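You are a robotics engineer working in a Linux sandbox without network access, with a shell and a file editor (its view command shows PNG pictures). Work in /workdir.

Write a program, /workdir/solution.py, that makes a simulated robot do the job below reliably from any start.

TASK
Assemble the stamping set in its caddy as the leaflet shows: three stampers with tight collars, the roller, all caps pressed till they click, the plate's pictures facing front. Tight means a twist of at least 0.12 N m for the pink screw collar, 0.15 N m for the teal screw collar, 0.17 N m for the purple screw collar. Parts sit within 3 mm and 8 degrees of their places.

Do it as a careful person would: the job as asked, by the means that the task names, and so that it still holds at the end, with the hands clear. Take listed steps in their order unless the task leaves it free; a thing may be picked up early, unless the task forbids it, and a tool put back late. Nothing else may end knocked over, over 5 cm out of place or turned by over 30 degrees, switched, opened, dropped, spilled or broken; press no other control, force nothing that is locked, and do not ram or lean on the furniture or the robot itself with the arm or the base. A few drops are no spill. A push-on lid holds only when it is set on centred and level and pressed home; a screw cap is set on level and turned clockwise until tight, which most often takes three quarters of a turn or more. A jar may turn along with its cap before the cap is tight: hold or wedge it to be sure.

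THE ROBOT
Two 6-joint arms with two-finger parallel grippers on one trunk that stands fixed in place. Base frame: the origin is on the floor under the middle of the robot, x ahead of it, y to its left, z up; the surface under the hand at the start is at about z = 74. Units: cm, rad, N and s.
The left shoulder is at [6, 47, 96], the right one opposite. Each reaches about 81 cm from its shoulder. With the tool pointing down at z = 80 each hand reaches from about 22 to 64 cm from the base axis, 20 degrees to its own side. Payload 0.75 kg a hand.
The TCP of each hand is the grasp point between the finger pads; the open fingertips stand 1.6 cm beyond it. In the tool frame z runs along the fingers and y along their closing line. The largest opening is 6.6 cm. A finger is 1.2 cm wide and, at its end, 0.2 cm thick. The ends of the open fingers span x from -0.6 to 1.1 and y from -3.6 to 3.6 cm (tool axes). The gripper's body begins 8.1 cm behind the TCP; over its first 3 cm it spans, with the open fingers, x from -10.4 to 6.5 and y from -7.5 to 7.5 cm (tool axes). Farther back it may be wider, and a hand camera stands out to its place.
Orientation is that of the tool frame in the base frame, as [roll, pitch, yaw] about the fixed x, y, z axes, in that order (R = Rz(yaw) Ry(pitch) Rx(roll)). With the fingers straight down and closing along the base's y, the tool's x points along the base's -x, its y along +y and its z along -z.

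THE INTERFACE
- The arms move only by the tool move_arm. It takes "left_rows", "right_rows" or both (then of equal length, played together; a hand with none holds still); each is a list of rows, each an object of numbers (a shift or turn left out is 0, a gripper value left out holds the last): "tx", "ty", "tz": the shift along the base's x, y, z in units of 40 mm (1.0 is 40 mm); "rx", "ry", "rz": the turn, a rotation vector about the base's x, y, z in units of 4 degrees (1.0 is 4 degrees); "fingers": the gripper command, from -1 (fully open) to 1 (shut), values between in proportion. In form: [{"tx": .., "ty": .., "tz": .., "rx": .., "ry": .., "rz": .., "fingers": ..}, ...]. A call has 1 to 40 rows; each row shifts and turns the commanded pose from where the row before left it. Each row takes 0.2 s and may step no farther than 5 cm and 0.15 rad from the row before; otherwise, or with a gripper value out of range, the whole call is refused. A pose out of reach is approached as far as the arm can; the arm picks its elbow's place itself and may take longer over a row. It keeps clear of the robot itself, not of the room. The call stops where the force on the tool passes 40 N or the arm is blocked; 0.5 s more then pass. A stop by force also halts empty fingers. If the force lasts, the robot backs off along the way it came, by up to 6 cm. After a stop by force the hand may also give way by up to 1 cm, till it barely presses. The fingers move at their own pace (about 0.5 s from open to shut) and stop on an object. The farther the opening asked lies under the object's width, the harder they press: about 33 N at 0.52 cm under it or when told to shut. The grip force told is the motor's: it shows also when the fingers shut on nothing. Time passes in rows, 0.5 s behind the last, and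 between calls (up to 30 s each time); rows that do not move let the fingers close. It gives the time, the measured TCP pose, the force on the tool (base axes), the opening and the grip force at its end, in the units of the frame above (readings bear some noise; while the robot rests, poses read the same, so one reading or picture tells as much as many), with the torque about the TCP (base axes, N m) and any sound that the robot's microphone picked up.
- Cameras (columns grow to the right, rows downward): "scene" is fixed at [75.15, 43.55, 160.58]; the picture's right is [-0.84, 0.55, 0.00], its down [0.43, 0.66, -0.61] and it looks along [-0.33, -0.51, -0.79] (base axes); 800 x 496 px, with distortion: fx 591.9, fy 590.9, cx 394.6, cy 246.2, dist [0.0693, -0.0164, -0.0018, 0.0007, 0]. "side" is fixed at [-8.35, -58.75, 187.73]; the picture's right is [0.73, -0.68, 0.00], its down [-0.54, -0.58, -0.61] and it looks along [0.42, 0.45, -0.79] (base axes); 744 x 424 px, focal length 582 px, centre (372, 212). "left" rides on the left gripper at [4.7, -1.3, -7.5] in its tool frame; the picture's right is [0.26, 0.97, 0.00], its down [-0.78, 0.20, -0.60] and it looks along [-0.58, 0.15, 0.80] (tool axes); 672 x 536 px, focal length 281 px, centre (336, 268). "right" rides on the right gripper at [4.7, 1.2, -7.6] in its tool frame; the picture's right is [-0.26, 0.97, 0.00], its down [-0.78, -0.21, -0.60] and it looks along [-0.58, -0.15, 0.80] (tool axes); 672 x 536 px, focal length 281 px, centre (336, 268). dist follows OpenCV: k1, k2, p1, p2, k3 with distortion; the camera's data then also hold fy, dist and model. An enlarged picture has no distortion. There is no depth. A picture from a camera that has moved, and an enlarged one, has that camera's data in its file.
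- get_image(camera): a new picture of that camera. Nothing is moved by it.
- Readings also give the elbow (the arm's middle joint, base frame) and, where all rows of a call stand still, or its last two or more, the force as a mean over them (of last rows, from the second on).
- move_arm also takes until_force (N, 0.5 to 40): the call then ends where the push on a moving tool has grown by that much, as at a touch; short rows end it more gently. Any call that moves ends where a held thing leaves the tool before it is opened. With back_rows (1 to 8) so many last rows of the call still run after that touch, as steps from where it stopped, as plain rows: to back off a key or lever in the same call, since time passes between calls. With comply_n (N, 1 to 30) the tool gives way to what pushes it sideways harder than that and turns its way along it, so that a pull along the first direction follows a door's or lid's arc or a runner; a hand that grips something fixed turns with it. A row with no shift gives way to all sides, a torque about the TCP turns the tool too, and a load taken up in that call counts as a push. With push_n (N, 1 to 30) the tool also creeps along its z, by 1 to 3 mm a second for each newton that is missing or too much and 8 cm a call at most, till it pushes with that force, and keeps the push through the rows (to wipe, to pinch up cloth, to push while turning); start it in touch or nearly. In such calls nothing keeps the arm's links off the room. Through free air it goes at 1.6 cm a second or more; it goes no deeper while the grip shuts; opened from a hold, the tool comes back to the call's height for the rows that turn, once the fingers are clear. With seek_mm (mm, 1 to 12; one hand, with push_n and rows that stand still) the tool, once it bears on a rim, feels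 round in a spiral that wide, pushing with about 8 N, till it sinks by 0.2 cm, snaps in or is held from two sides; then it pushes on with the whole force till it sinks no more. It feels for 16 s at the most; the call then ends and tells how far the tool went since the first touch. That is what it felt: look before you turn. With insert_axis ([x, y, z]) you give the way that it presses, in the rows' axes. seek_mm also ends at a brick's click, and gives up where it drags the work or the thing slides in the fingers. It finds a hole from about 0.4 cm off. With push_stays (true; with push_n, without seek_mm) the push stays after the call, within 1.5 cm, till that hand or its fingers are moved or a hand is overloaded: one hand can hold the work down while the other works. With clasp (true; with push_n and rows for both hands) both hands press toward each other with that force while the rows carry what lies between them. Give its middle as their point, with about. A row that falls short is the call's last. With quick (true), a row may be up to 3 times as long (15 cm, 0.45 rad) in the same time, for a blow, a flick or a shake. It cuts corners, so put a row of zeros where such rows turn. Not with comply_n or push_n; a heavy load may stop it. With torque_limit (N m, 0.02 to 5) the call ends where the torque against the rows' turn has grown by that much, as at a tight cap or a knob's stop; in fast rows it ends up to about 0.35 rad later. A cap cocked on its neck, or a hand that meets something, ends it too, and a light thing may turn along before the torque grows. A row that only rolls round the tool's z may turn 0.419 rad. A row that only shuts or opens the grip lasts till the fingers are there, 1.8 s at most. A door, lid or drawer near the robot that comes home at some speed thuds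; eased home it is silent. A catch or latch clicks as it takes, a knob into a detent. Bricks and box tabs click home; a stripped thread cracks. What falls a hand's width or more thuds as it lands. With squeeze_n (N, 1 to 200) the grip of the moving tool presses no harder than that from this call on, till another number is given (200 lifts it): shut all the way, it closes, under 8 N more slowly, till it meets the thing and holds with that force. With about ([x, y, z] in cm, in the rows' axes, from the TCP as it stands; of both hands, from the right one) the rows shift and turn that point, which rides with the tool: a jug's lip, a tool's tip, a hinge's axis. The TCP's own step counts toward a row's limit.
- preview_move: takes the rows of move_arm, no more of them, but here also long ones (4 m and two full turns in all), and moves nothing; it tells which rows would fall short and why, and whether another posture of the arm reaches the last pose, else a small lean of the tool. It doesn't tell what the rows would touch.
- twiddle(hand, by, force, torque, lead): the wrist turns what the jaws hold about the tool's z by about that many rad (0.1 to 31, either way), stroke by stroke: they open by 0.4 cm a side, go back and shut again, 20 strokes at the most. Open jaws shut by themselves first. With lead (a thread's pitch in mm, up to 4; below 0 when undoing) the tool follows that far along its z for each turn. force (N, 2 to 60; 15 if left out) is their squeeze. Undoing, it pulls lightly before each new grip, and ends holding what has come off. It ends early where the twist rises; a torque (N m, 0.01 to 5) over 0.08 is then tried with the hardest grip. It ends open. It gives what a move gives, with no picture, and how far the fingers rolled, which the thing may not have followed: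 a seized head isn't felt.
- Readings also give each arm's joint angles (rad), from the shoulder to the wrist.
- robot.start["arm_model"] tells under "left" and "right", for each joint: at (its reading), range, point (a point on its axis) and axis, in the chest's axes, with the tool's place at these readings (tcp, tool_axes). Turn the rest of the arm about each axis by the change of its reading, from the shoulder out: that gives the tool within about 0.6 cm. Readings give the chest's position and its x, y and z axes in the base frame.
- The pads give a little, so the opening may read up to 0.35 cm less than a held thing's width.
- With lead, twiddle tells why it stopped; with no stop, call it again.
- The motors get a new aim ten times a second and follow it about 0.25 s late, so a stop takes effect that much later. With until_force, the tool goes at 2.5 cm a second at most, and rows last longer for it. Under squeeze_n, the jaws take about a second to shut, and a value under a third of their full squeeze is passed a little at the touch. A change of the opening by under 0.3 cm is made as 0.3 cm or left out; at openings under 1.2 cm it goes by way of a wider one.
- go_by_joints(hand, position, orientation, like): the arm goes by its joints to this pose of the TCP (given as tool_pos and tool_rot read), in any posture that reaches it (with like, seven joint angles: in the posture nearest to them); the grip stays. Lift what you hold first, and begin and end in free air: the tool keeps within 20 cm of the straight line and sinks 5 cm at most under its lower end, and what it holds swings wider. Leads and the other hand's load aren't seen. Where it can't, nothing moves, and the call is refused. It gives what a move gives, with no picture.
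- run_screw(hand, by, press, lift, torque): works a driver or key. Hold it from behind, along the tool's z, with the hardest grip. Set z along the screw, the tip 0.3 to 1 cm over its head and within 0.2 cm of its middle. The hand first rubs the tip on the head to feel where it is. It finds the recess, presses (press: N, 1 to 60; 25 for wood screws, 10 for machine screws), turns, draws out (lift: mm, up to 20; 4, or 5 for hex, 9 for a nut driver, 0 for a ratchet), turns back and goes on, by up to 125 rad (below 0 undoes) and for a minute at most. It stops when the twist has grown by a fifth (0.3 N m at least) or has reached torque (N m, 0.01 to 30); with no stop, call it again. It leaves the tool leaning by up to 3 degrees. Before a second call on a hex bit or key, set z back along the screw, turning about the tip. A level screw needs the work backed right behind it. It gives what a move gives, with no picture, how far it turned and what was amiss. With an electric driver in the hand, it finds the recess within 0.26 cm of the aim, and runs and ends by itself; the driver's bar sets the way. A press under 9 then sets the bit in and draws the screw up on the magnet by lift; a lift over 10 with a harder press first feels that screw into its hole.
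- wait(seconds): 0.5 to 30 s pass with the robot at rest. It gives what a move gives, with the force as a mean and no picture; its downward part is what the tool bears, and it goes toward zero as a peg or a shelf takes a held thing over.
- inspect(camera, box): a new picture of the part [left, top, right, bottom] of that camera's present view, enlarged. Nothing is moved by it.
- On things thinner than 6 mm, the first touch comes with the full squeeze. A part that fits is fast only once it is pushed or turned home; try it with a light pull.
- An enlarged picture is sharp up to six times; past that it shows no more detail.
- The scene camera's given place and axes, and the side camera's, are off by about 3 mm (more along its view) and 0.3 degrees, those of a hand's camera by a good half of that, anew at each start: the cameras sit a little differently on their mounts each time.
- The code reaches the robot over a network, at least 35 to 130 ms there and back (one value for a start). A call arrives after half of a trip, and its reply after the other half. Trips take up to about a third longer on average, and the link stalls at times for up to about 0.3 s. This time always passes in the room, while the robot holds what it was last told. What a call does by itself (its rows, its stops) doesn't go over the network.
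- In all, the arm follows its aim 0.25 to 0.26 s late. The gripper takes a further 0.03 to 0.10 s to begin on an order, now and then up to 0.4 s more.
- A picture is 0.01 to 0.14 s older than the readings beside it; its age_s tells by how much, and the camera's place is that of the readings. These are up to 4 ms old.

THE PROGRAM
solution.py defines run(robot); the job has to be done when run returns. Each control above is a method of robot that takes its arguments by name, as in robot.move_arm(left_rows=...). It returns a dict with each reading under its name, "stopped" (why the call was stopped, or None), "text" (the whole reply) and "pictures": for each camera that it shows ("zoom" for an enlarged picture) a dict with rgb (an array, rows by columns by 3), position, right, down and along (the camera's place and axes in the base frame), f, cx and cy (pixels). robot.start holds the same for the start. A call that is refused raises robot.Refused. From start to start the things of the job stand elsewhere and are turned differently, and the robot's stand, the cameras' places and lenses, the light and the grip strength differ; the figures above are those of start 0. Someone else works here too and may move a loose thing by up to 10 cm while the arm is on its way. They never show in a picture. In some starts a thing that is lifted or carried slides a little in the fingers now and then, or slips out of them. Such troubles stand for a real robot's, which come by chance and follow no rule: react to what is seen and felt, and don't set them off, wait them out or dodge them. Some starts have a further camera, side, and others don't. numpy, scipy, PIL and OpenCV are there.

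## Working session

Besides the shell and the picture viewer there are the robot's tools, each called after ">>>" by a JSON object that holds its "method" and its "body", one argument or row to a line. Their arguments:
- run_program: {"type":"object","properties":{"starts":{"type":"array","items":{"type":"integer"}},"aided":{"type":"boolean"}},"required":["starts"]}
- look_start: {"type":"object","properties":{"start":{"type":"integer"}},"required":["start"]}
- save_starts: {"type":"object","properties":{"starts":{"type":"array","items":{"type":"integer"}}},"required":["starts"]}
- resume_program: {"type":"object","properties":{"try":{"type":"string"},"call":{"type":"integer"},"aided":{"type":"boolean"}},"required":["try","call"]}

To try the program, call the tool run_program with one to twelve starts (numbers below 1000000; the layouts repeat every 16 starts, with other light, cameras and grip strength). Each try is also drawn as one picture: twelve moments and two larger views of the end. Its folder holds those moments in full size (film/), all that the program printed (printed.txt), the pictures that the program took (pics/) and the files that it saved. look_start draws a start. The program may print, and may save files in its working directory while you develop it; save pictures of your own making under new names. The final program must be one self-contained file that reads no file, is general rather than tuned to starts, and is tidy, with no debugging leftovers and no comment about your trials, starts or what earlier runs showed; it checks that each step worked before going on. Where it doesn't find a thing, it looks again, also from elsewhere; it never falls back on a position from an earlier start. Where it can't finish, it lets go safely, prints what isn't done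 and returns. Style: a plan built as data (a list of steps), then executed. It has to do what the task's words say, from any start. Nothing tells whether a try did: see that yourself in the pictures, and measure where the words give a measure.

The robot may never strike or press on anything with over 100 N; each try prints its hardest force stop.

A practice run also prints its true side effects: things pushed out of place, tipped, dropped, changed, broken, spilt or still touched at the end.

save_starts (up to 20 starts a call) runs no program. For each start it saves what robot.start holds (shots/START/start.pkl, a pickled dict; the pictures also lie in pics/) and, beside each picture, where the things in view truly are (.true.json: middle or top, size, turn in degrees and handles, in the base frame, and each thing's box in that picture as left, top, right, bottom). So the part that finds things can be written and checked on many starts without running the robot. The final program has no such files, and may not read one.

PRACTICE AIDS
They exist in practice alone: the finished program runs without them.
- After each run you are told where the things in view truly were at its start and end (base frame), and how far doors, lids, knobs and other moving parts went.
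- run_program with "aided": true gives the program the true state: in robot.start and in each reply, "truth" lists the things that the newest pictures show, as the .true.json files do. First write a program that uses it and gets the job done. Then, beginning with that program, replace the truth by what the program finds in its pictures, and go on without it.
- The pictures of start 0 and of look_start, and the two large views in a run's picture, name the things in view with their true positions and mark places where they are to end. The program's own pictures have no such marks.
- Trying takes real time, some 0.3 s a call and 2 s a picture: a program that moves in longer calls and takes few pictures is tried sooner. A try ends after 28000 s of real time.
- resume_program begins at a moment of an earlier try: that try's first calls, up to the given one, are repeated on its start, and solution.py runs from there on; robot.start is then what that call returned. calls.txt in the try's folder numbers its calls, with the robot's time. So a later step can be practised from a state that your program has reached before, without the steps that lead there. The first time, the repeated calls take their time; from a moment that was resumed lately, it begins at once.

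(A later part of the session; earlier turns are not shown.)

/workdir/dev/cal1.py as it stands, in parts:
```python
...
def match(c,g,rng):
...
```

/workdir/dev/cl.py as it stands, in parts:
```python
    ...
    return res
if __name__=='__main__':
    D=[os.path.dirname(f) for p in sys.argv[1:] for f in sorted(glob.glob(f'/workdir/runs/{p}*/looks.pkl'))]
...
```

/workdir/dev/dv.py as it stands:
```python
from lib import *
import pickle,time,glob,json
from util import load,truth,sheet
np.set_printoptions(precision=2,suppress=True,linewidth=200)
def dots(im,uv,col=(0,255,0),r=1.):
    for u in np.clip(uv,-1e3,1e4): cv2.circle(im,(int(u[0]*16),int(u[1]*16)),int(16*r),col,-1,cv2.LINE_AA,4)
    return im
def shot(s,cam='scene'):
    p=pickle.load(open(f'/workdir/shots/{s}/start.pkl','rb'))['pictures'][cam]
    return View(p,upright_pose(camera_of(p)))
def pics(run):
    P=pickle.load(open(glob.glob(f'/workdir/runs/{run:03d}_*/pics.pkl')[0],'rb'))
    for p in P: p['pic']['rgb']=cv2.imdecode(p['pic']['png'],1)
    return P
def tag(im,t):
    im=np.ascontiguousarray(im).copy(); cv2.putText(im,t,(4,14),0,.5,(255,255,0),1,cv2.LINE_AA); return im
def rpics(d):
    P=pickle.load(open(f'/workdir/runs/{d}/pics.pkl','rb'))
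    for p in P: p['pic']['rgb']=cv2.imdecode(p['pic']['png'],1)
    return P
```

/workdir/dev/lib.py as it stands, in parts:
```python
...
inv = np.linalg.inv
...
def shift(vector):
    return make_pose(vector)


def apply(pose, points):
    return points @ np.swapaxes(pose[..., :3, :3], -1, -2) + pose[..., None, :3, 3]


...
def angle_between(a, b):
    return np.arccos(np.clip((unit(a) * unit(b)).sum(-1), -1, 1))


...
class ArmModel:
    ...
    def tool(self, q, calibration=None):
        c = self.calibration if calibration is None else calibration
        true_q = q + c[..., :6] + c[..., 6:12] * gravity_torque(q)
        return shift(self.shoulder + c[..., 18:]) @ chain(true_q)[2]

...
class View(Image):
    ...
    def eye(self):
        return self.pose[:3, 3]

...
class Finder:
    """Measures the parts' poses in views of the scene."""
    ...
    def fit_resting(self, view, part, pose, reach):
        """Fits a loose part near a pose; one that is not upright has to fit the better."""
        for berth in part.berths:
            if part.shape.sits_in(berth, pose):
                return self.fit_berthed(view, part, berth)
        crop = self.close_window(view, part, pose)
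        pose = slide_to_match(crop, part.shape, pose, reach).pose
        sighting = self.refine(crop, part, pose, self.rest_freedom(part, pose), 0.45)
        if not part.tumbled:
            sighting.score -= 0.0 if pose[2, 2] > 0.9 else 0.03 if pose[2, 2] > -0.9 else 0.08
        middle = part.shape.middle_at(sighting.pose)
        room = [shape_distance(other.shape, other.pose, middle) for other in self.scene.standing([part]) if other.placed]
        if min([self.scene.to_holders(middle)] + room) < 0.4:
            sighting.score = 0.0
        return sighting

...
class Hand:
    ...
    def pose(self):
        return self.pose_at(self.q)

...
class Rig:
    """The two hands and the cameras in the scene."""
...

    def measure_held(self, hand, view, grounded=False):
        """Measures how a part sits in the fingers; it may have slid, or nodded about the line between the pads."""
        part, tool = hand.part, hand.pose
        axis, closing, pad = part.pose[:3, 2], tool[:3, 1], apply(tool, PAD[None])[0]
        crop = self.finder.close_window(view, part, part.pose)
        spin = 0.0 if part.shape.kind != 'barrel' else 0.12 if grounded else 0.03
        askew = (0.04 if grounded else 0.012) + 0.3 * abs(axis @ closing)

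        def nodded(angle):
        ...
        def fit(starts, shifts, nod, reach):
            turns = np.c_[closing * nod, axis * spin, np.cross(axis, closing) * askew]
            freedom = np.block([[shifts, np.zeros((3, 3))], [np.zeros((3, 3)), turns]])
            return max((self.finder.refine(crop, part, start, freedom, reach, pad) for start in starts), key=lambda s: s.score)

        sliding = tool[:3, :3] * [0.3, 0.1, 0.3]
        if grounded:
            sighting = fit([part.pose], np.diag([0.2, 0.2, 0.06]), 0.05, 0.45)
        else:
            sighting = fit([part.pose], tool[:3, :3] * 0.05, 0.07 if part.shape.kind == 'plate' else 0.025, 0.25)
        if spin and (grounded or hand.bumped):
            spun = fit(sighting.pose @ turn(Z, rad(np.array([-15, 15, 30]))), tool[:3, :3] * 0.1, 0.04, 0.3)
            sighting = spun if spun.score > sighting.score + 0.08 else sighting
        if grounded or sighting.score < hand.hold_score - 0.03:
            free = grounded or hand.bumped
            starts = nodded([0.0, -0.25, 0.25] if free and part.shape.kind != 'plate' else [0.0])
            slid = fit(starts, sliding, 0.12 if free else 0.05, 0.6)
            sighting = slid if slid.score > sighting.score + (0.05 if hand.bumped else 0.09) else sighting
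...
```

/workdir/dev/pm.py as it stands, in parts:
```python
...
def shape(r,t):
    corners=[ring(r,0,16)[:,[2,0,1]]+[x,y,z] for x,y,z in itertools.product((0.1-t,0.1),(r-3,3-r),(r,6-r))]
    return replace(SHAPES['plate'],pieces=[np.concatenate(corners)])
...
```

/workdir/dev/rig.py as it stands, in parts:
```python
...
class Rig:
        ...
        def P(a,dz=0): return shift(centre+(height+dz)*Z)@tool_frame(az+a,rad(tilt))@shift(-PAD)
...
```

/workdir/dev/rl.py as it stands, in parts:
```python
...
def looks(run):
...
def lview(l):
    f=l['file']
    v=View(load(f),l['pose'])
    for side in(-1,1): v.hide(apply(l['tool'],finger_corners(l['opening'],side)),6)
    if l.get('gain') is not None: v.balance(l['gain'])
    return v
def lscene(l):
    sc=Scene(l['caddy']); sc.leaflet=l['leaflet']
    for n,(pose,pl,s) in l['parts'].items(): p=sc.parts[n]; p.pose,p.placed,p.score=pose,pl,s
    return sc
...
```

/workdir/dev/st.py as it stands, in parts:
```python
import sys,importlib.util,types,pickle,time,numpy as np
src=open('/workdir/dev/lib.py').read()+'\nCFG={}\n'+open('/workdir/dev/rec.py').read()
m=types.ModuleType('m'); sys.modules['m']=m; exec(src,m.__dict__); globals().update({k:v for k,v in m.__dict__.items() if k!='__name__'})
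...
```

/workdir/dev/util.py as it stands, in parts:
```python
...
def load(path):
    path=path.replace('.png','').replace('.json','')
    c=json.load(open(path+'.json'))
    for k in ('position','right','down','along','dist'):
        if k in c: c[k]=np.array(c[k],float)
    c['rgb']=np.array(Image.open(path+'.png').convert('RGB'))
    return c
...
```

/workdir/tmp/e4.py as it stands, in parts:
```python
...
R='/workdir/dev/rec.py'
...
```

View /workdir/tmp/a.png

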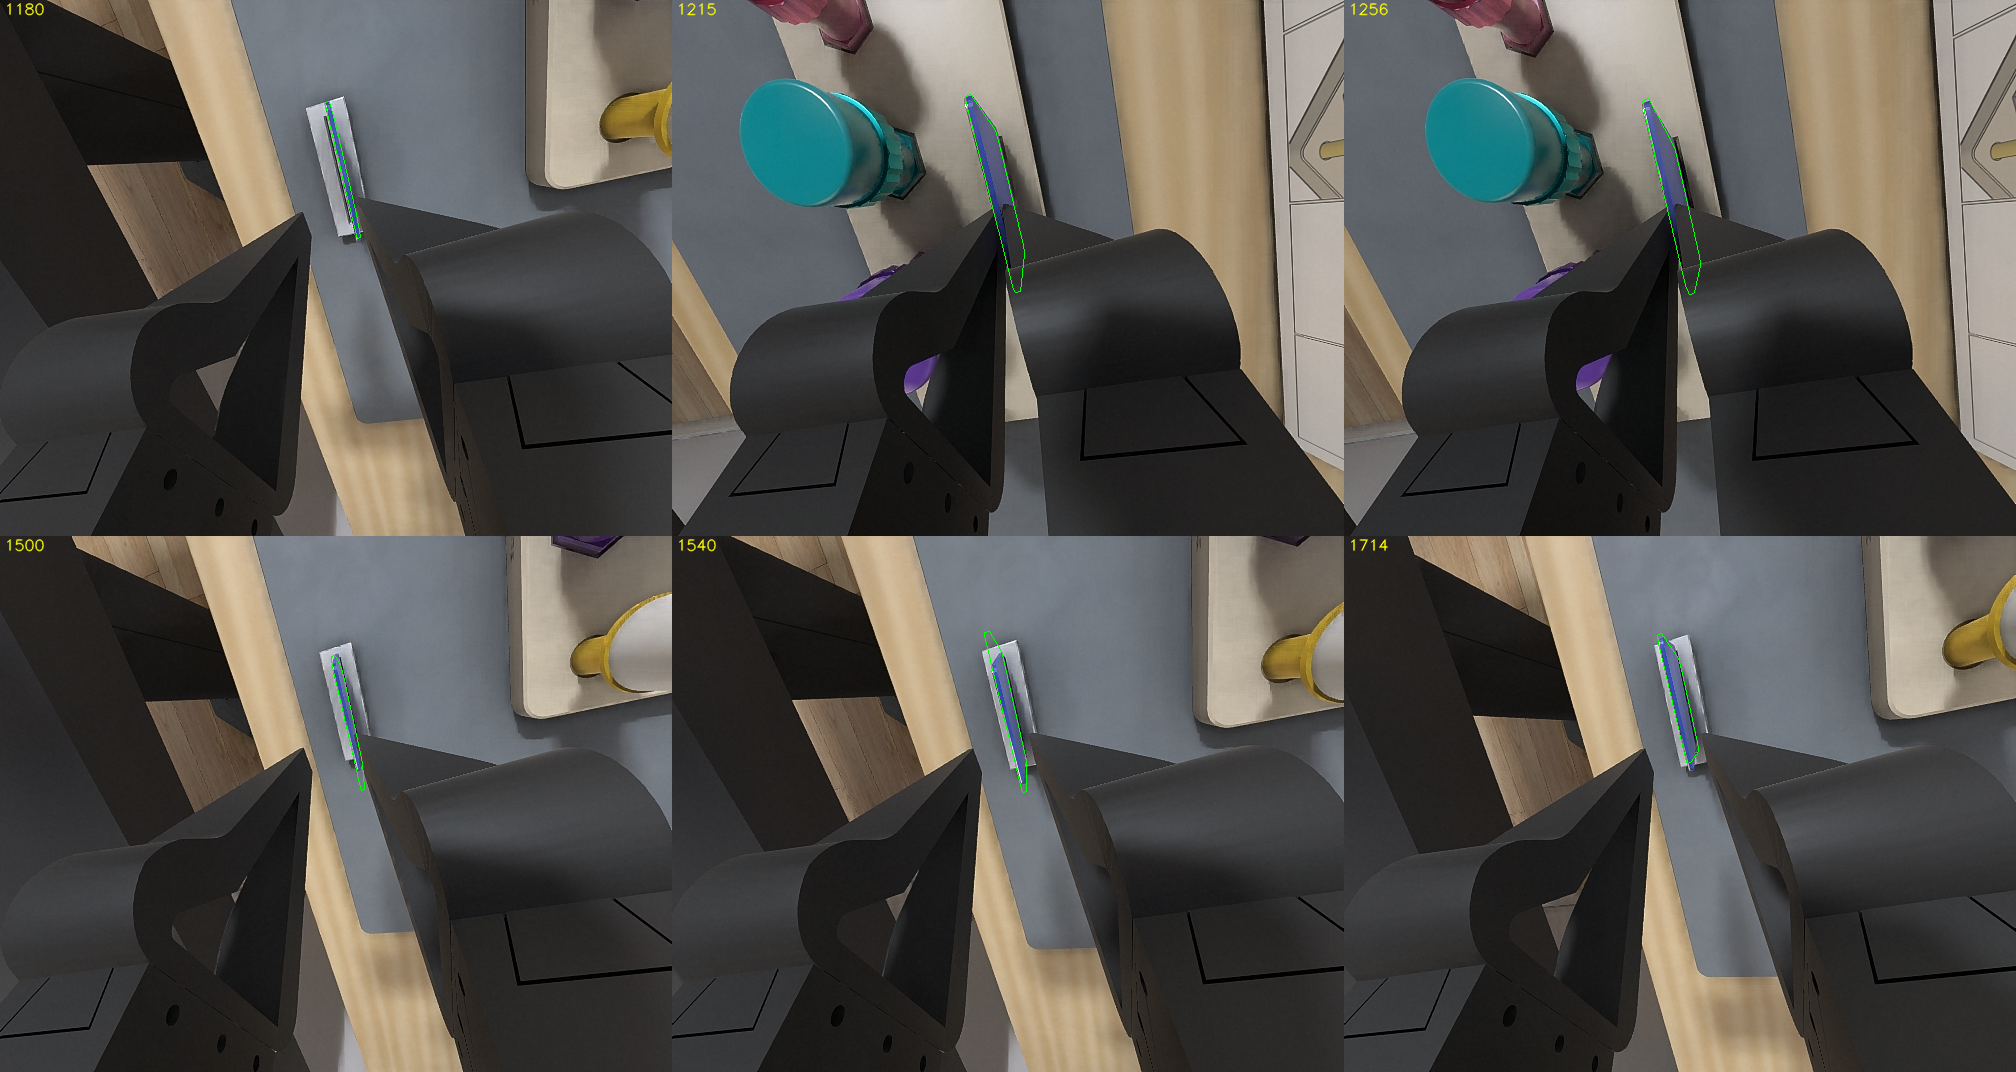

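```bash
cd /workdir && python - <<'E'
import glob,re,numpy as np
for f in sorted(glob.glob('runs/0[45][0-9]*/log.txt')):
    if int(f.split('/')[1][:3])<46: continue
    L=open(f).read().split('\n'); on=False; out=[]
    for l in L:
        if l.startswith('STEP'): on=' put plate' in l
        if not on: continue
        m=re.match(r'\s+#(\d+) held s(\S+) sup\S+ w\S+ foot \[(.*?)\].*err \[(.*?)\] tilt (\d+)/(\d+)',l)
        if m:
            ft=np.array(m.group(3).split(),float); e=np.array(m.group(4).split(),float); out.append('%.1f/%.1f'%(ft[0],e[2]))
        if 'INS' in l: out.append('INS'+l.split()[4][:4])
        if 'TROUBLE' in l: out.append('T')
    if out: print(f.split('/')[1][:3],f.split('/')[1][9:],' '.join(out[:22]))
E
```

```text
046 128 -2.2/0.0 -2.2/0.1 -2.3/0.1 -2.3/0.1 INS0.36
047 124 -1.3/0.1 -1.1/0.1 -1.2/0.1 -1.3/0.1 -1.3/-0.0 INS0.02
048 144 -2.1/0.1 -2.2/-0.0 -2.3/0.1 -2.3/0.1 -2.4/0.1 INS0.65 -2.4/0.1 -2.4/0.1 -2.4/0.0 -2.4/0.1 -2.4/0.1 INS0.64 -2.4/0.1 -2.4/0.1 -2.4/0.0 INS0.73 -2.4/0.1 -2.4/0.0 -2.5/0.1 INS0.97 -2.5/-0.0 -2.5/0.0
048 145 -1.1/0.1 -0.9/0.2 -1.0/0.0 -1.1/0.1 -1.1/0.0 -1.1/0.1 INS0.93
048 147 -2.1/0.1 -2.0/0.0 -2.1/0.0 -2.2/0.0 INS1.10 -2.2/-0.0 -2.1/0.0 -2.1/0.1 -2.1/-0.0 INS0.96
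048 148 -1.6/0.2 -1.5/0.1 -1.6/-0.2 -1.6/-0.2 -1.6/-0.1 INS0.57 -1.6/-0.2 -1.6/-0.2 -1.6/-0.2 INS0.64 -1.6/-0.3 -1.6/-0.2 -1.6/-0.2 -1.6/-0.2 -1.6/-0.2 INS0.26
048 150 -0.3/0.1 -0.3/0.1 -0.3/0.0 -0.4/0.0 INS1.01 -0.4/-0.0 -0.4/0.0 -0.4/-0.0 -0.4/0.0 INS1.10 -0.4/0.1 -0.4/0.1 -0.4/0.0 -0.5/0.1 -0.5/0.0 INS0.89 -0.3/-0.0 -0.3/0.1 -0.4/0.1 -0.3/0.0 -0.4/0.1 INS0.70
048 151 1.2/0.0 1.2/0.1 1.1/0.3 1.1/0.1 1.1/0.2 1.1/0.2 1.1/0.2 INS0.16
048 152 -0.1/-0.0 0.0/-0.0 -0.2/-0.1 -0.2/-0.0 -0.2/0.0 INS0.99
048 155 -0.3/-0.0 -0.1/-0.1 -0.2/-0.1 -0.2/-0.1 -0.3/0.0 INS0.47
048 156 -2.2/0.0 -2.1/0.1 -2.2/-0.0 -2.2/-0.1 -2.2/0.0 INS0.79 -2.2/0.1 -2.3/-0.0 -2.3/-0.0 INS0.20
048 157 1.1/0.0 1.1/-0.0 0.9/-0.1 0.9/-0.0 0.9/-0.0 INS1.29 0.8/-0.1 0.7/-0.1 0.8/-0.0 INS0.00
048 158 -0.2/-0.0 -0.1/0.0 -0.4/0.0 -0.4/0.0 -0.4/0.0 -0.4/0.0 INS1.15 -0.4/-0.1 -0.4/0.0 -0.4/-0.0 -0.4/0.0 INS1.22 -0.4/-0.0 -0.4/-0.0 -0.4/-0.0 -0.7/0.3 -0.8/0.3 INS1.71 -0.8/0.2 -0.9/0.2 -0.9/0.3 INS1.30
049 144 -1.8/0.1 -1.8/0.1 -1.9/0.0 -1.9/0.0 -2.0/0.0 -2.0/0.1 -2.0/0.0 -2.0/0.1 -2.0/0.0 -2.0/-0.0 -2.0/-0.0 -2.0/0.0 -2.0/-0.0 -2.0/-0.0 -2.0/-0.0 -2.0/-0.0 -2.0/-0.0 -2.0/-0.1 -2.0/0.0 -2.0/0.0 -2.0/-0.0 -2.0/-0.0
049 145 -1.4/0.0 -1.3/0.1 -1.4/-0.0 -1.4/-0.1 -1.4/0.0 -1.4/-0.1 -1.4/-0.0 -1.4/0.0 -1.4/0.0 -1.4/-0.0 -1.4/-0.0 -1.4/-0.1 -1.4/-0.0 -1.4/0.0 -1.5/-0.1 -1.5/-0.1 -1.5/0.0 -1.5/-0.1 -1.4/-0.0 -1.4/-0.0 -1.4/-0.0 -1.4/-0.1
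049 147 -2.1/0.0 -2.1/-0.0 -2.2/0.1 -2.2/0.1 -2.1/0.0 -2.1/-0.0 -2.2/-0.0 -2.1/0.0 -2.2/0.1 -2.2/0.1 -2.2/0.1 -2.2/0.0 -2.2/0.0 -2.2/0.0 -2.2/-0.0 -2.2/0.0 -2.2/-0.1 -2.2/-0.0 -2.2/-0.0 -2.2/0.0 -2.2/0.0 -2.1/0.0
049 150 -0.4/-0.0 -0.3/-0.0 -0.5/0.0 -0.4/-0.0 -0.5/-0.1 -0.5/0.0 -0.5/-0.0 -0.5/0.0 -0.5/-0.1 -0.5/0.0 -0.4/0.0 -0.5/-0.0 -0.5/-0.0 -0.5/-0.0 -0.4/0.1 -0.4/0.0 -0.4/0.2 -0.5/-0.0 -0.5/0.1 -0.4/-0.0 -0.4/0.0 -0.4/0.1
049 152 -0.2/0.0 -0.0/-0.0 -0.1/0.2 -0.2/0.2 -0.2/0.1 -0.2/0.1 -0.1/0.1 -0.1/0.1 -0.1/0.1 -0.1/0.2 -0.1/0.0 -0.1/0.1 -0.1/0.1 -0.1/0.1 -0.2/-0.0 -0.1/0.0 -0.1/0.0 -0.2/0.0 -0.2/0.0 -0.2/0.0 -0.2/-0.0 -0.2/0.0
049 157 -0.1/-0.0 -0.1/-0.0 -0.2/-0.1 -0.3/-0.0 -0.3/-0.1 -0.3/0.0 -0.4/-0.0 -0.4/0.1 -0.5/0.0 -0.5/0.1 -0.7/0.2 -0.8/0.3 -0.9/0.2 -0.9/0.2 -0.9/0.2 -0.9/0.3 -0.9/0.3 -0.9/0.3 -0.8/0.2 -0.9/0.2 -0.9/0.2 -0.9/0.2
050 145 -1.1/-0.0 -1.0/-0.0 -1.1/-0.0 -1.1/0.0 -1.2/-0.0 -1.1/-0.0 -1.1/0.0 -1.1/-0.1 -1.2/0.0 -1.2/-0.0 -1.1/-0.1 -1.2/-0.1 -1.1/0.0 -1.1/-0.1 -1.1/0.0 -1.1/-0.0 -1.1/-0.0 -1.1/-0.0 -1.1/0.0 -1.1/0.0 -1.0/0.0 -1.0/0.1
050 147 -2.0/0.0 -2.0/0.1 -2.1/0.1 -2.1/0.1 -2.0/0.1 -2.0/0.0 -2.3/0.3 -2.4/0.2 -2.4/0.3 -2.4/0.3 -2.4/0.3 -2.4/0.3 -2.4/0.3 -2.4/0.3 -2.4/0.2 -2.4/0.3 -2.4/0.3 -2.4/0.3 -2.4/0.3 -2.4/0.3 -2.3/0.3 -2.3/0.3
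050 150 -0.4/0.0 -0.3/0.1 -0.5/-0.0 -0.6/0.0 -0.5/-0.0 -0.5/0.0 -0.5/0.0 -0.5/-0.0 -0.5/0.0 -0.5/0.1 -0.5/0.0 -0.5/-0.1 -0.5/0.1 -0.5/0.1 -0.5/0.0 -0.5/0.1 -0.5/0.1 -0.5/0.1 -0.5/0.0 -0.4/0.1 -0.5/0.1 -0.5/0.1
050 156 -2.1/0.0 -2.1/0.1 -2.2/-0.1 -2.2/-0.1 -2.2/-0.0 -2.2/-0.0 -2.2/-0.1 -1.9/-0.1 -1.8/-0.0 -1.8/-0.0 -1.8/-0.0 -1.7/0.0 -1.7/-0.0 -1.7/0.0 -1.7/0.0 -1.6/-0.0 -1.6/0.0 -1.6/-0.1 -1.6/0.0 -1.6/0.0 -1.6/-0.0 -1.6/-0.0
050 158 1.0/-0.0 0.8/0.8 0.7/0.9 0.6/0.8 2.1/0.6 2.2/0.8 2.3/0.7 2.4/0.8 2.4/0.7 2.4/0.7 2.5/0.7 2.4/0.8 2.5/0.7 3.0/0.6 3.3/0.6 3.4/0.6 3.3/0.6 3.4/0.6 3.4/0.6 3.5/0.6 3.6/0.4 T
052 1006 1.0/0.0 1.1/0.0 0.9/-0.1 0.9/-0.1 INS0.01
052 1007 -0.2/-0.1 -0.1/-0.1 -0.1/0.1 -0.2/0.0 INS1.15 -0.1/0.1 -0.1/0.0 0.0/0.1 -0.0/0.1 -0.1/0.0 INS1.23 -0.0/0.0 0.0/-0.0 -0.1/0.1 -0.1/-0.0 INS0.13
052 149 -0.3/0.0 -0.2/0.1 -0.2/0.1 -0.2/0.1 -0.2/0.0 INS0.35
052 160 -1.9/0.0 -1.9/0.0 -2.3/0.2 -2.4/0.2 INS0.28
052 163 -2.1/-0.1 -2.0/0.1 -2.1/-0.0 -2.1/0.0 -2.1/0.0 -2.1/-0.0 INS1.11 -2.1/-0.0 -2.2/-0.0 -2.2/-0.0 INS1.26 -2.2/0.0 -2.1/0.1 -2.1/0.0 INS1.11 -2.1/-0.0 -2.1/0.1 -2.1/-0.0 -2.2/0.0 -2.1/0.1 INS1.33 -2.2/-0.0
052 164 -2.0/0.2 -1.9/0.2 -4.7/-0.7 -4.7/-0.2 -4.6/-0.2 INS0.33 -4.7/-0.3 -4.7/-0.3 -4.7/-0.3 INS0.34 -4.7/-0.3 -4.6/-0.3 -4.6/-0.3 INS0.37 -4.7/-0.2 -4.7/-0.3 -4.7/-0.3 -4.7/-0.3 INS0.34 -4.7/-0.3 -4.7/-0.3 -4.7/-0.2
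052 166 -0.3/-0.1 -0.2/0.1 -0.5/-0.2 -0.5/-0.1 -0.5/-0.2 -0.5/-0.1 -0.5/-0.1 -0.5/-0.2 INS-0.2
052 171 -0.3/-0.0 -0.3/0.0 -0.5/-0.2 -0.5/-0.1 -0.5/-0.1 INS-0.3
052 172 -1.7/0.1 -1.7/0.1 -1.8/-0.1 -1.8/-0.0 -1.8/0.0 INS-0.1
052 177 -1.0/0.0 -0.8/0.1 -0.8/0.1 -0.8/-0.0 -0.8/0.0 INS1.11 -0.8/-0.0 -0.8/0.0 -0.8/-0.0 INS0.01
052 178 1.0/-0.1 1.2/-0.1 1.0/-0.1 0.8/0.0 0.7/-0.1 0.6/-0.1 INS0.05
052 185 -0.2/0.0 -0.1/0.0 -0.2/0.2 -0.4/0.2 -0.4/0.2 INS0.86
053 195 -0.5/-0.0 -0.3/0.0 -0.5/-0.1 -0.5/-0.1 INS0.07
053 196 -1.8/0.1 -1.8/0.1 -1.8/-0.1 -1.8/-0.2 -1.8/-0.2 -1.8/-0.2 INS0.33
053 197 -0.3/0.1 -0.3/0.1 -0.4/0.0 -0.4/0.1 -0.4/0.1 -0.4/0.1 -0.4/0.1 -0.4/0.1 INS0.12
053 198 -0.4/-0.0 -0.3/0.0 -0.3/-0.1 -0.4/-0.1 -0.4/-0.1 INS0.07
053 199 1.1/-0.0 1.2/0.0 1.1/0.2 1.1/0.2 INS0.14
053 200 -0.3/-0.0 -0.1/-0.0 -0.3/-0.0 -0.3/-0.0 -0.4/0.1 -0.4/0.0 -0.4/-0.0 INS1.18 -0.4/-0.1 -0.4/-0.1 -0.4/-0.0 INS1.45 -0.3/0.0 -0.3/0.0 -0.3/0.0 -0.4/-0.0 INS0.05
053 201 -0.2/0.0 -0.2/0.1 -0.2/0.1 -0.2/0.1 INS0.15
053 202 0.4/0.1 0.6/0.1 0.4/0.1 0.3/0.1 0.3/0.1 0.2/0.1 INS1.02 0.2/0.0 0.2/0.1 0.2/-0.0 0.2/-0.0 0.2/-0.0 INS0.18
053 203 -0.3/0.0 -0.3/0.2 -0.3/0.0 -0.3/-0.0 INS0.50 -0.3/0.1 -0.3/-0.0 -0.3/-0.1 INS0.62
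053 205 -0.1/0.1 -0.0/0.1 -0.2/0.1 -0.7/0.3 -0.9/0.4 -0.9/0.3 INS1.41 -0.8/0.3 -0.7/0.4 -0.8/0.4 INS1.53 -0.8/0.3 -0.8/0.4 -0.8/0.4 -0.8/0.3 INS1.44 -0.8/0.3 -0.7/0.3 -0.7/0.4 INS1.47 -0.7/0.3 -0.6/0.3
053 206 1.0/-0.0 1.1/-0.1 1.0/-0.1 0.9/-0.1 INS0.10
053 207 -0.2/0.1 -0.1/0.1 -0.3/0.2 -0.4/0.1 -0.4/0.1 INS0.22
056 199 1.1/-0.0 1.1/-0.0 1.1/0.1 1.0/0.2 INS0.16
056 2006 -0.4/0.0 -0.3/0.0 -0.3/-0.0 -0.5/0.1 -0.5/0.0 INS0.03
056 2007 1.2/-0.1 1.2/-0.0 1.1/0.1 1.1/0.1 INS0.11
056 2012 -2.1/0.1 -2.1/0.1 -2.2/0.1 -2.2/0.1 -2.2/0.1 -2.3/0.1 INS0.26
056 2013 -0.2/0.0 -0.2/0.1 -0.6/0.4 -0.7/0.3 -0.7/0.3 INS1.61 -0.7/0.3 -0.7/0.3 -0.7/0.3 INS1.58 -0.8/0.3 -0.7/0.3 -0.8/0.3 -1.3/0.8 -1.5/0.8 -1.5/0.7 INS1.60 -1.3/0.6 -1.2/0.7 -1.2/0.7 INS1.77 -1.1/0.7
056 2014 1.0/0.1 -2.2/0.4 -2.5/0.2 -2.6/0.2 -2.6/0.3 -2.8/0.2 -2.6/0.3 -2.8/0.2 INS0.25 0.2/-0.3 0.6/-0.4 0.6/-0.4 0.7/-0.4 INS-0.0
056 2015 -0.2/0.1 -0.1/0.1 -0.2/0.2 -0.2/0.1 -0.3/0.2 INS0.22
056 2016 -2.2/-0.0 -2.2/-0.0 -2.3/0.1 -2.3/0.1 -2.4/0.1 -2.3/0.1 INS0.29
056 2019 -2.2/-0.2 -2.2/-0.2 -2.3/-0.1 -2.2/-0.1 -2.1/-0.0 -2.2/-0.1 INS1.29 -2.1/-0.0 -2.1/-0.1 -2.1/-0.1 INS1.30 -2.1/-0.1 -2.2/-0.1 -2.2/-0.1 -2.1/-0.1 INS1.19 -2.1/-0.1 -2.1/-0.1 -2.1/-0.1 -2.1/-0.1 INS0.33
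056 2020 -1.4/0.1 -1.3/0.1 -1.3/-0.1 -1.3/-0.1 -1.3/-0.1 -1.3/-0.1 INS0.26
056 2022 -0.2/-0.1 -0.2/0.0 -0.3/-0.1 -0.3/-0.1 INS-0.1
056 2027 -0.2/0.1 -0.2/0.1 -0.3/0.1 -0.3/0.1 INS0.80 -0.4/0.1 -0.3/0.1 -0.4/0.1 -0.4/0.1 -0.4/0.1 -0.4/0.1 INS0.90 -0.2/0.1 -0.2/0.1 -0.2/0.1 -0.2/0.1 INS0.75 0.1/0.0 0.2/0.1 0.2/0.1 0.2/0.0 INS1.02
```

```bash
cd /workdir/dev && python - <<'E'
from rl import *
L=pickle.load(open('/workdir/runs/056_start2013/looks.pkl','rb'))
for l in L:
    if l['n'] in (1192,1197,1247,1256): 
        print(l['n'],l['truth']['plate']); print('   centre in tool',apply(inv(l['tool']),(np.array(l['truth']['plate']['centre'])+l['off'])[None])[0])
E
grep -n "plate" ../src/40_parts.py; nproc; cat mh.py | head -40
```

```text
1192 {'name': 'winter picture plate', 'centre': [32.5, -16.4, 81.9], 'size': [6.0, 0.2, 6.0], 'yaw': -89.0, 'tilt': 6, 'foot_top_z': [78.9, 84.9]}
   centre in tool [ 0.74 -0.19  3.28]
1197 {'name': 'winter picture plate', 'centre': [52.3, -6.5, 82.0], 'size': [6.0, 0.2, 6.0], 'yaw': -90.0, 'tilt': 3, 'foot_top_z': [78.9, 85.2]}
   centre in tool [ 0.29 -0.08  3.54]
1247 {'name': 'winter picture plate', 'centre': [52.0, -6.2, 80.4], 'size': [6.0, 0.2, 6.0], 'yaw': -90.0, 'tilt': 2, 'foot_top_z': [77.2, 83.5]}
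   centre in tool [ 0.4  -0.03  3.48]
1256 {'name': 'winter picture plate', 'centre': [52.0, -6.4, 79.9], 'size': [6.0, 0.2, 6.0], 'yaw': -90.0, 'tilt': 3, 'foot_top_z': [76.8, 83.1]}
   centre in tool [-0.08 -0.06  3.98]
65:        if self.kind == 'plate':
105:def plate_shape():
106:    """The plate's blue back; the thin, pale picture layer on its front is left out."""
109:    return Shape('plate', 'blue', 6.0, [np.concatenate(corners)], [],
128:    shapes['plate'] = plate_shape()
2
from rl import *
import sys,types
run,n=sys.argv[1].split(':'); L=looks(run); l=min(L,key=lambda l:abs(l['n']-int(n))); v=lview(l); sc=lscene(l); p=sc.parts[l['held']]
R=Rig.__new__(Rig); R.scene=sc; R.finder=Finder(sc)
h=types.SimpleNamespace(part=p,pose=l['tool'],hold=l['hold'],hold_score=float(sys.argv[2]),bumped=False,first_hold=l['hold'])
p.pose=h.pose@h.hold; p0=p.pose.copy()
f=R.finder.refine
def g(*a,**k):
    r=f(*a,**k); print('s%.2f sup%.2f'%(r.score,r.support),'tilt %.0f'%np.degrees(angle_between(r.pose[:3,2],p0[:3,2])),p.shape.middle_at(r.pose)-p.shape.middle_at(p0)); return r
R.finder.refine=g
R.measure_held(h,v)
crop=v.crop(p.shape.middle_at(p0),4,40); im=np.ascontiguousarray(crop.rgb)
ims=[im,drawpart(im.copy(),crop,p.shape,p0),drawpart(im.copy(),crop,p.shape,p.pose,(255,0,0))]
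cv2.imwrite('/workdir/tmp/a.png',up(np.hstack(ims),2)[...,::-1])
```

```bash
cd /workdir/dev && cat > qc.py <<'E'
# cache of plate-in-hand looks
from rl import *
import re,os
out=[]
for f in sorted(glob.glob('/workdir/runs/0[45][0-9]*/log.txt')):
    run=f.split('/')[3]
    if int(run[:3])<48 or not os.path.exists(f[:-7]+'looks.pkl'): continue
    T=open(f).read()
    if ' put plate' not in T: continue
    ins=[int(m) for m in re.findall(r'#(\d+) INS plate',T)]
    try: L=looks(run+'/../'+run) if False else None
    except Exception: pass
    d=f[:-8]; L=pickle.load(open(d+'/looks.pkl','rb'))
    F=sorted([g for g in glob.glob(d+'/pics/*.png') if g.endswith(('left.png','right.png')) and not os.path.basename(g).startswith('000')],key=lambda g:int(os.path.basename(g).split('_')[0]))
    if len(F)!=len(L): print(run,'mismatch',len(F),len(L))
    for l,g in zip(L[::-1],F[::-1]): l['file']=g
    seq=[]
    for l in L:
        if l['held']=='plate' and 'plate' in l['truth']: l['bumped']=any(seq and seq[0]['n']<i<l['n'] for i in ins); seq.append(l)
        elif seq: break
    if len(seq)>2 and os.path.exists(seq[0]['file']): out.append((run,seq[:14]))
pickle.dump(out,open('/workdir/tmp/plates.pkl','wb')); print(len(out),sum(len(s) for _,s in out))
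for run,seq in out:
    c=[apply(inv(l['tool']),(np.array(l['truth']['plate']['centre'])+l['off'])[None])[0] for l in seq]
    d=np.array(c)-c[1]
    if np.abs(d[:,[0,2]]).max()>.33: print(run,' '.join(('*' if l['bumped'] else '')+'%.1f,%.1f'%(x[0],x[2]) for l,x in zip(seq,d)),'g',(seq[2]['tool'][2,:3]*-1).round(2))
E
python qc.py
```

```text
049_start144 mismatch 125 85
049_start145 mismatch 123 83
049_start147 mismatch 129 89
049_start150 mismatch 128 88
049_start152 mismatch 131 91
049_start157 mismatch 123 83
050_start145 mismatch 144 96
050_start147 mismatch 151 103
050_start150 mismatch 161 113
050_start156 mismatch 148 100
050_start158 mismatch 171 113
58 523
048_start148 -0.2,-0.1 0.0,0.0 0.4,-0.0 0.4,-0.1 0.3,0.0 *0.4,-0.0 *0.4,-0.0 *0.4,-0.1 *0.4,-0.1 *0.4,-0.1 *0.4,-0.1 *0.3,-0.0 *0.4,-0.0 g [-0.66  0.12  0.74]
049_start157 -0.0,0.0 0.0,0.0 -0.2,-0.1 -0.2,0.0 -0.2,-0.0 -0.2,0.0 -0.3,0.0 -0.3,0.1 -0.2,0.1 -0.3,0.1 -0.5,0.2 -0.4,0.3 -0.4,0.3 -0.4,0.2 g [-0.28 -0.01  0.96]
050_start158 0.1,-0.9 0.0,0.0 0.0,0.2 0.1,0.2 0.9,-0.5 0.8,-0.4 0.9,-0.5 1.0,-0.5 1.0,-0.5 1.0,-0.5 1.0,-0.6 1.0,-0.5 1.0,-0.6 1.4,-1.0 g [-0.3   0.01  0.95]
052_start160 -0.0,0.0 0.0,0.0 -0.4,0.1 -0.4,0.2 g [-0.7   0.13  0.71]
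052_start164 -0.1,-0.1 0.0,0.0 -1.7,0.4 -2.1,0.5 -2.2,0.4 *-2.1,0.5 *-2.1,0.5 *-2.1,0.3 *-2.1,0.4 *-2.1,0.5 *-2.1,0.4 *-2.2,0.5 *-2.1,0.4 *-2.1,0.4 g [-0.68  0.1   0.73]
053_start196 -0.1,-0.1 0.0,0.0 0.3,0.0 0.3,-0.0 0.4,-0.0 0.4,0.1 g [-0.69  0.13  0.72]
053_start205 0.0,0.0 0.0,0.0 -0.1,0.0 -0.3,0.3 -0.4,0.4 -0.3,0.4 *-0.4,0.3 *-0.4,0.3 *-0.3,0.4 *-0.3,0.3 *-0.3,0.4 *-0.3,0.4 *-0.3,0.3 *-0.3,0.3 g [-0.25  0.    0.97]
056_start2013 0.0,-0.0 0.0,0.0 -0.4,0.3 -0.4,0.2 -0.4,0.2 *-0.4,0.2 *-0.4,0.2 *-0.4,0.2 *-0.4,0.2 *-0.4,0.3 *-0.3,0.2 *-0.8,0.7 *-0.9,0.7 *-0.8,0.7 g [-0.28 -0.01  0.96]
056_start2014 2.0,-2.1 0.0,0.0 -0.1,-0.0 -0.1,-0.0 -0.2,0.0 -0.1,0.1 -0.2,-0.0 -0.2,-0.0 g [-0.68  0.12  0.72]
```

```bash
cd /workdir/dev && cat dv.py | head -20; cat > qd.py <<'E'
import sys,types,pickle,numpy as np,multiprocessing as mp,os
os.environ['OMP_NUM_THREADS']='1'
import rl
from rl import *
cv2.setNumThreads(1)
import lib
src=open('/workdir/dev/lib.py').read()
a=src.index('    def measure_held'); b=src.index('        return sighting',a)+len('        return sighting')
body='\n'.join(l[4:] for l in src[a:b].split('\n'))
OLD="sighting = fit([part.pose], tool[:3, :3] * 0.05, 0.07 if part.shape.kind == 'plate' else 0.025, 0.25)"
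def variant(fall,nod,nodb):
    s=body.replace(OLD,f"sighting = fit([part.pose], (np.eye(3)+{fall}*np.outer(Z,Z)) @ tool[:3, :3] * 0.05, {nodb} if hand.bumped else {nod}, 0.25)")
    g=dict(lib.__dict__); exec(s,g); return g['measure_held']
V=eval(sys.argv[1])
def work(item):
    run,seq=item; res={}
    views=[lview(l) for l in seq]
    for key in V:
        f=variant(*key); sc=lscene(seq[1]); p=sc.parts['plate']; R=Rig.__new__(Rig); R.scene=sc; R.finder=Finder(sc)
        h=types.SimpleNamespace(part=p,hold=seq[1]['hold'],hold_score=.97,bumped=False,first_hold=seq[1]['hold']); E=[]
        for l,v in list(zip(seq,views))[1:9]:
            h.pose=l['tool']; h.bumped=l['bumped']; p.pose=h.pose@h.hold; sc.caddy=l['caddy']
            s=f(R,h,v); t=l['truth']['plate']; e=p.middle-l['off']-t['centre']
            pts=apply(p.pose,p.shape.points)[:,2]; ext=np.ptp(pts)-np.ptp(t['foot_top_z'])
            E.append([e[1],e[2],np.degrees(angle_between(p.pose[:3,2],Z))-t['tilt'],s.score])
        res[key]=np.array(E)
    return run,res
if __name__=='__main__':
    data=pickle.load(open('/workdir/tmp/plates.pkl','rb'))
    pick=('049_start157','052_start160','053_start205','056_start2013','050_start147','052_start164','056_start2014','050_start158')
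    data=[d for i,d in enumerate(data) if d[0] in pick or i%3==0]
    with mp.Pool(2) as P: out=P.map(work,data,1)
    for run,res in out:
        print(run[:3],run[9:].ljust(5),'*' if run in pick else ' ',' | '.join('%5.2f %5.2f %4.1f'%tuple(res[k][-1,:3]) for k in V))
    for k in V:
        E=np.concatenate([res[k][1:] for run,res in out if run not in pick]); print(k,'rms',np.sqrt((E**2).mean(0))[:3])
E
time python qd.py "[(0,.07,.07),(2,.07,.07),(4,.07,.07),(3,.04,.07)]"
```

```text
from lib import *
import pickle,time,glob,json
from util import load,truth,sheet
np.set_printoptions(precision=2,suppress=True,linewidth=200)
def dots(im,uv,col=(0,255,0),r=1.):
    for u in np.clip(uv,-1e3,1e4): cv2.circle(im,(int(u[0]*16),int(u[1]*16)),int(16*r),col,-1,cv2.LINE_AA,4)
    return im
def shot(s,cam='scene'):
    p=pickle.load(open(f'/workdir/shots/{s}/start.pkl','rb'))['pictures'][cam]
    return View(p,upright_pose(camera_of(p)))
def pics(run):
    P=pickle.load(open(glob.glob(f'/workdir/runs/{run:03d}_*/pics.pkl')[0],'rb'))
    for p in P: p['pic']['rgb']=cv2.imdecode(p['pic']['png'],1)
    return P
def tag(im,t):
    im=np.ascontiguousarray(im).copy(); cv2.putText(im,t,(4,14),0,.5,(255,255,0),1,cv2.LINE_AA); return im
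def rpics(d):
    P=pickle.load(open(f'/workdir/runs/{d}/pics.pkl','rb'))
    for p in P: p['pic']['rgb']=cv2.imdecode(p['pic']['png'],1)
    return P
048 144      0.08  0.10 -0.1 |  0.07  0.08 -0.2 |  0.08  0.05 -0.2 |  0.10  0.09 -0.2
048 148      0.02 -0.26 -0.2 |  0.04 -0.24 -0.3 |  0.01 -0.22 -0.2 |  0.02 -0.24 -0.2
048 152      0.01  0.02 -0.6 |  0.02  0.03 -0.7 |  0.00  0.03 -0.9 |  0.01  0.03 -0.9
048 157      0.09 -0.00 -0.3 |  0.08  0.02 -0.0 |  0.06  0.02 -0.6 |  0.05  0.05 -0.2
049 145      0.03  0.06  0.5 |  0.06  0.04  0.9 |  0.06  0.05  1.1 |  0.02  0.00  0.9
049 152      0.03  0.13 -1.3 |  0.05  0.09 -1.9 |  0.01  0.26 -1.1 | -0.01  0.21 -0.6
049 157   * -0.27 -0.04  5.4 | -0.30  0.08  5.5 | -0.29 -0.00  6.0 | -0.20 -0.21  4.3
050 147   * -0.12  0.24 -1.3 | -0.09  0.20 -1.2 |  0.00  0.13  0.2 |  0.01  0.11  0.8
050 158   * -0.82  0.24 10.0 | -0.82  0.24 10.0 | -0.82  0.24 10.0 | -0.82  0.24 10.0
052 149     -0.04  0.04 -0.3 | -0.04  0.02 -0.4 | -0.01  0.01  0.4 | -0.02  0.05  0.2
052 160   *  0.13  0.21 -0.0 |  0.12  0.12  0.2 |  0.09  0.09 -0.0 |  0.03  0.07  0.1
052 164   * -0.83 -0.31 -14.4 | -0.87 -0.32 -14.5 | -0.87 -0.29 -14.5 | -0.84 -0.30 -14.2
052 172     -0.02  0.03 -0.4 | -0.04  0.02 -0.5 | -0.07 -0.01 -0.4 | -0.07  0.01 -0.5
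052 185     -0.09  0.18 -1.7 | -0.10  0.14 -1.6 | -0.08  0.14 -1.7 | -0.04  0.18 -0.6
053 197      0.02  0.10  0.1 | -0.02  0.05  0.2 | -0.02  0.06  0.7 | -0.03  0.04  0.6
053 200     -0.14 -0.08 -1.7 | -0.16 -0.06 -0.9 | -0.18 -0.07 -1.0 | -0.17 -0.12 -0.5
053 203     -0.20 -0.08 -1.1 | -0.24 -0.07 -1.0 | -0.23 -0.07 -1.0 | -0.25 -0.07 -1.1
053 205   * -0.24  0.41 -2.6 | -0.22  0.32 -2.7 | -0.19  0.26 -2.5 | -0.13  0.16 -1.6
053 207     -0.06  0.10 -1.8 | -0.03  0.12 -1.9 | -0.02  0.17 -1.6 | -0.01  0.15 -1.5
056 2007    -0.01  0.06 -0.9 | -0.02  0.14 -0.2 | -0.01  0.21 -0.7 | -0.01  0.13 -0.8
056 2013  * -0.12  0.33 -2.8 | -0.11  0.30 -2.8 | -0.11  0.32 -2.9 | -0.12  0.35 -2.9
056 2014  * -0.57  0.16  0.4 | -0.57  0.09  0.4 | -0.54  0.09  0.3 | -0.44  0.05  0.3
056 2019    -0.03 -0.13 -1.4 | -0.04 -0.12 -1.6 | -0.10 -0.05  0.9 | -0.03 -0.13 -1.8
056 2027    -0.11  0.07 -0.7 | -0.15  0.05 -0.8 | -0.13  0.08 -0.9 | -0.13  0.09 -0.7
(0, 0.07, 0.07) rms [0.09 0.1  1.04]
(2, 0.07, 0.07) rms [0.1  0.1  1.11]
(4, 0.07, 0.07) rms [0.11 0.12 1.09]
(3, 0.04, 0.07) rms [0.1  0.12 1.  ]
real	2m40.894s
user	5m12.519s
sys	0m2.116s
```

```bash
cd /workdir && python - <<'E'
import glob,re,numpy as np
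for f in sorted(glob.glob('runs/0[45][0-9]*/log.txt')):
    if int(f.split('/')[1][:3])<48: continue
    L=open(f).read().split('\n'); out=[]; e=None
    for l in L:
        m=re.match(r'\s+#(\d+) held s(\S+) sup\S+ w\S+ foot \[(.*?)\].*err \[(.*?)\] tilt (\d+)/(\d+)',l)
        if m: e=np.array(m.group(4).split(),float)
        m=re.match(r'\s+#(\d+) insert from \[(.*?)\]',l)
        if m: z0=float(m.group(2).split()[2])
        m=re.match(r'\s+#(\d+) INS plate seat (\S+) F.*?\| (-?\d+) d\S+ \| (-?\d+) d\S+( \|)?',l)
        if m and e is not None and not m.group(5): out.append('%+.1f:%s/%s'%(e[2],m.group(3),m.group(4)))
    if out: print(f.split('/')[1][:3],f.split('/')[1][9:],' '.join(out[:16]))
E
```

```text
048 144 +0.1:17/75 +0.1:31/74 +0.0:18/83 +0.0:3/65 +0.1:21/98 +0.0:15/53
048 145 +0.1:13/68
048 147 +0.0:19/85 -0.0:-2/71
048 148 -0.1:7/67 -0.2:10/74 -0.2:9/36
048 150 +0.0:19/99 +0.1:1/80
048 152 +0.0:13/74
048 155 +0.0:4/57
048 156 +0.0:27/89 -0.0:10/30
048 157 -0.0:33/104
048 158 +0.0:16/90 +0.0:21/97 +0.3:32/105 -0.0:24/71
052 1007 +0.0:18/55 +0.0:21/63
052 163 -0.0:2/51 -0.0:30/66 +0.0:24/51 +0.1:20/73 +0.0:36/90 +0.0:16/79 +0.0:21/52 -0.0:30/55
052 177 +0.0:7/51
053 200 -0.0:11/58 -0.0:30/85
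053 202 +0.1:10/42
053 205 +0.3:31/81 +0.4:40/93 +0.3:40/84 +0.4:40/87 +0.4:37/81 +0.3:38/89
056 2013 +0.3:51/101 +0.3:51/98 +0.7:74/100 +0.7:67/117 +0.7:78/116 +0.6:76/121 +0.7:73/101 +0.7:72/123
056 2019 -0.1:18/69 -0.1:18/70 -0.1:29/59
056 2027 +0.1:25/50 +0.1:22/60 +0.1:28/45 +0.0:36/92
```

```bash
cd /workdir/dev && cat > qe.py <<'E'
from qd import *
data=dict(pickle.load(open('/workdir/tmp/plates.pkl','rb')))
for run,deltas in (('056_start2013',(0,.3)),('053_start205',(0,.2,.35))):
  seq=data[run]
  for delta in deltas:
    f=variant(0,.07,.07); sc=lscene(seq[1]); p=sc.parts['plate']; R=Rig.__new__(Rig); R.scene=sc; R.finder=Finder(sc)
    i0=next(i for i,l in enumerate(seq) if l['bumped'])
    h=types.SimpleNamespace(part=p,hold=seq[i0]['hold'],hold_score=.99,bumped=True,first_hold=seq[1]['hold']); o=[]
    h.hold=inv(seq[i0]['tool'])@shift(-delta*Z)@seq[i0]['tool']@h.hold
    for l in seq[i0:i0+5]:
        h.pose=l['tool']; p.pose=h.pose@h.hold; sc.caddy=l['caddy']; s=f(R,h,lview(l)); t=l['truth']['plate']; e=p.middle-l['off']-t['centre']
        o.append('%s tilt %.1f/%d s%.3f'%(e[1:],np.degrees(np.arcsin(p.pose[1,2])),t['tilt'],s.score))
    print(run,delta,' | '.join(o))
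E
python qe.py "[]"
```

```text
056_start2013 0 [-0.09  0.29] tilt -1.2/3 s0.997 | [-0.12  0.32] tilt -0.4/2 s0.997 | [-0.09  0.33] tilt -0.0/2 s0.995 | [-0.12  0.33] tilt -0.2/3 s0.995 | [-0.15  0.35] tilt -0.4/3 s0.997
056_start2013 0.3 [-0.02  0.01] tilt -2.0/3 s0.993 | [-0.05  0.04] tilt -1.2/2 s0.997 | [-0.    0.06] tilt -0.9/2 s0.994 | [-0.    0.08] tilt -1.7/3 s0.993 | [-0.05  0.09] tilt -1.2/3 s0.996
053_start205 0 [-0.23  0.32] tilt -2.6/7 s0.990 | [-0.18  0.36] tilt -1.7/5 s0.993 | [-0.24  0.41] tilt 0.4/3 s0.992 | [-0.2   0.29] tilt -1.1/5 s0.991 | [-0.23  0.37] tilt -0.6/5 s0.994
053_start205 0.2 [-0.18  0.15] tilt -3.8/7 s0.986 | [-0.12  0.2 ] tilt -2.7/5 s0.994 | [-0.19  0.26] tilt -0.4/3 s0.992 | [-0.11  0.15] tilt -2.9/5 s0.991 | [-0.13  0.22] tilt -2.2/5 s0.996
053_start205 0.35 [-0.12  0.01] tilt -4.7/7 s0.984 | [-0.04  0.05] tilt -4.0/5 s0.993 | [-0.1  0.1] tilt -2.2/3 s0.991 | [-0.04 -0.01] tilt -3.8/5 s0.990 | [-0.06  0.06] tilt -3.0/5 s0.995
```

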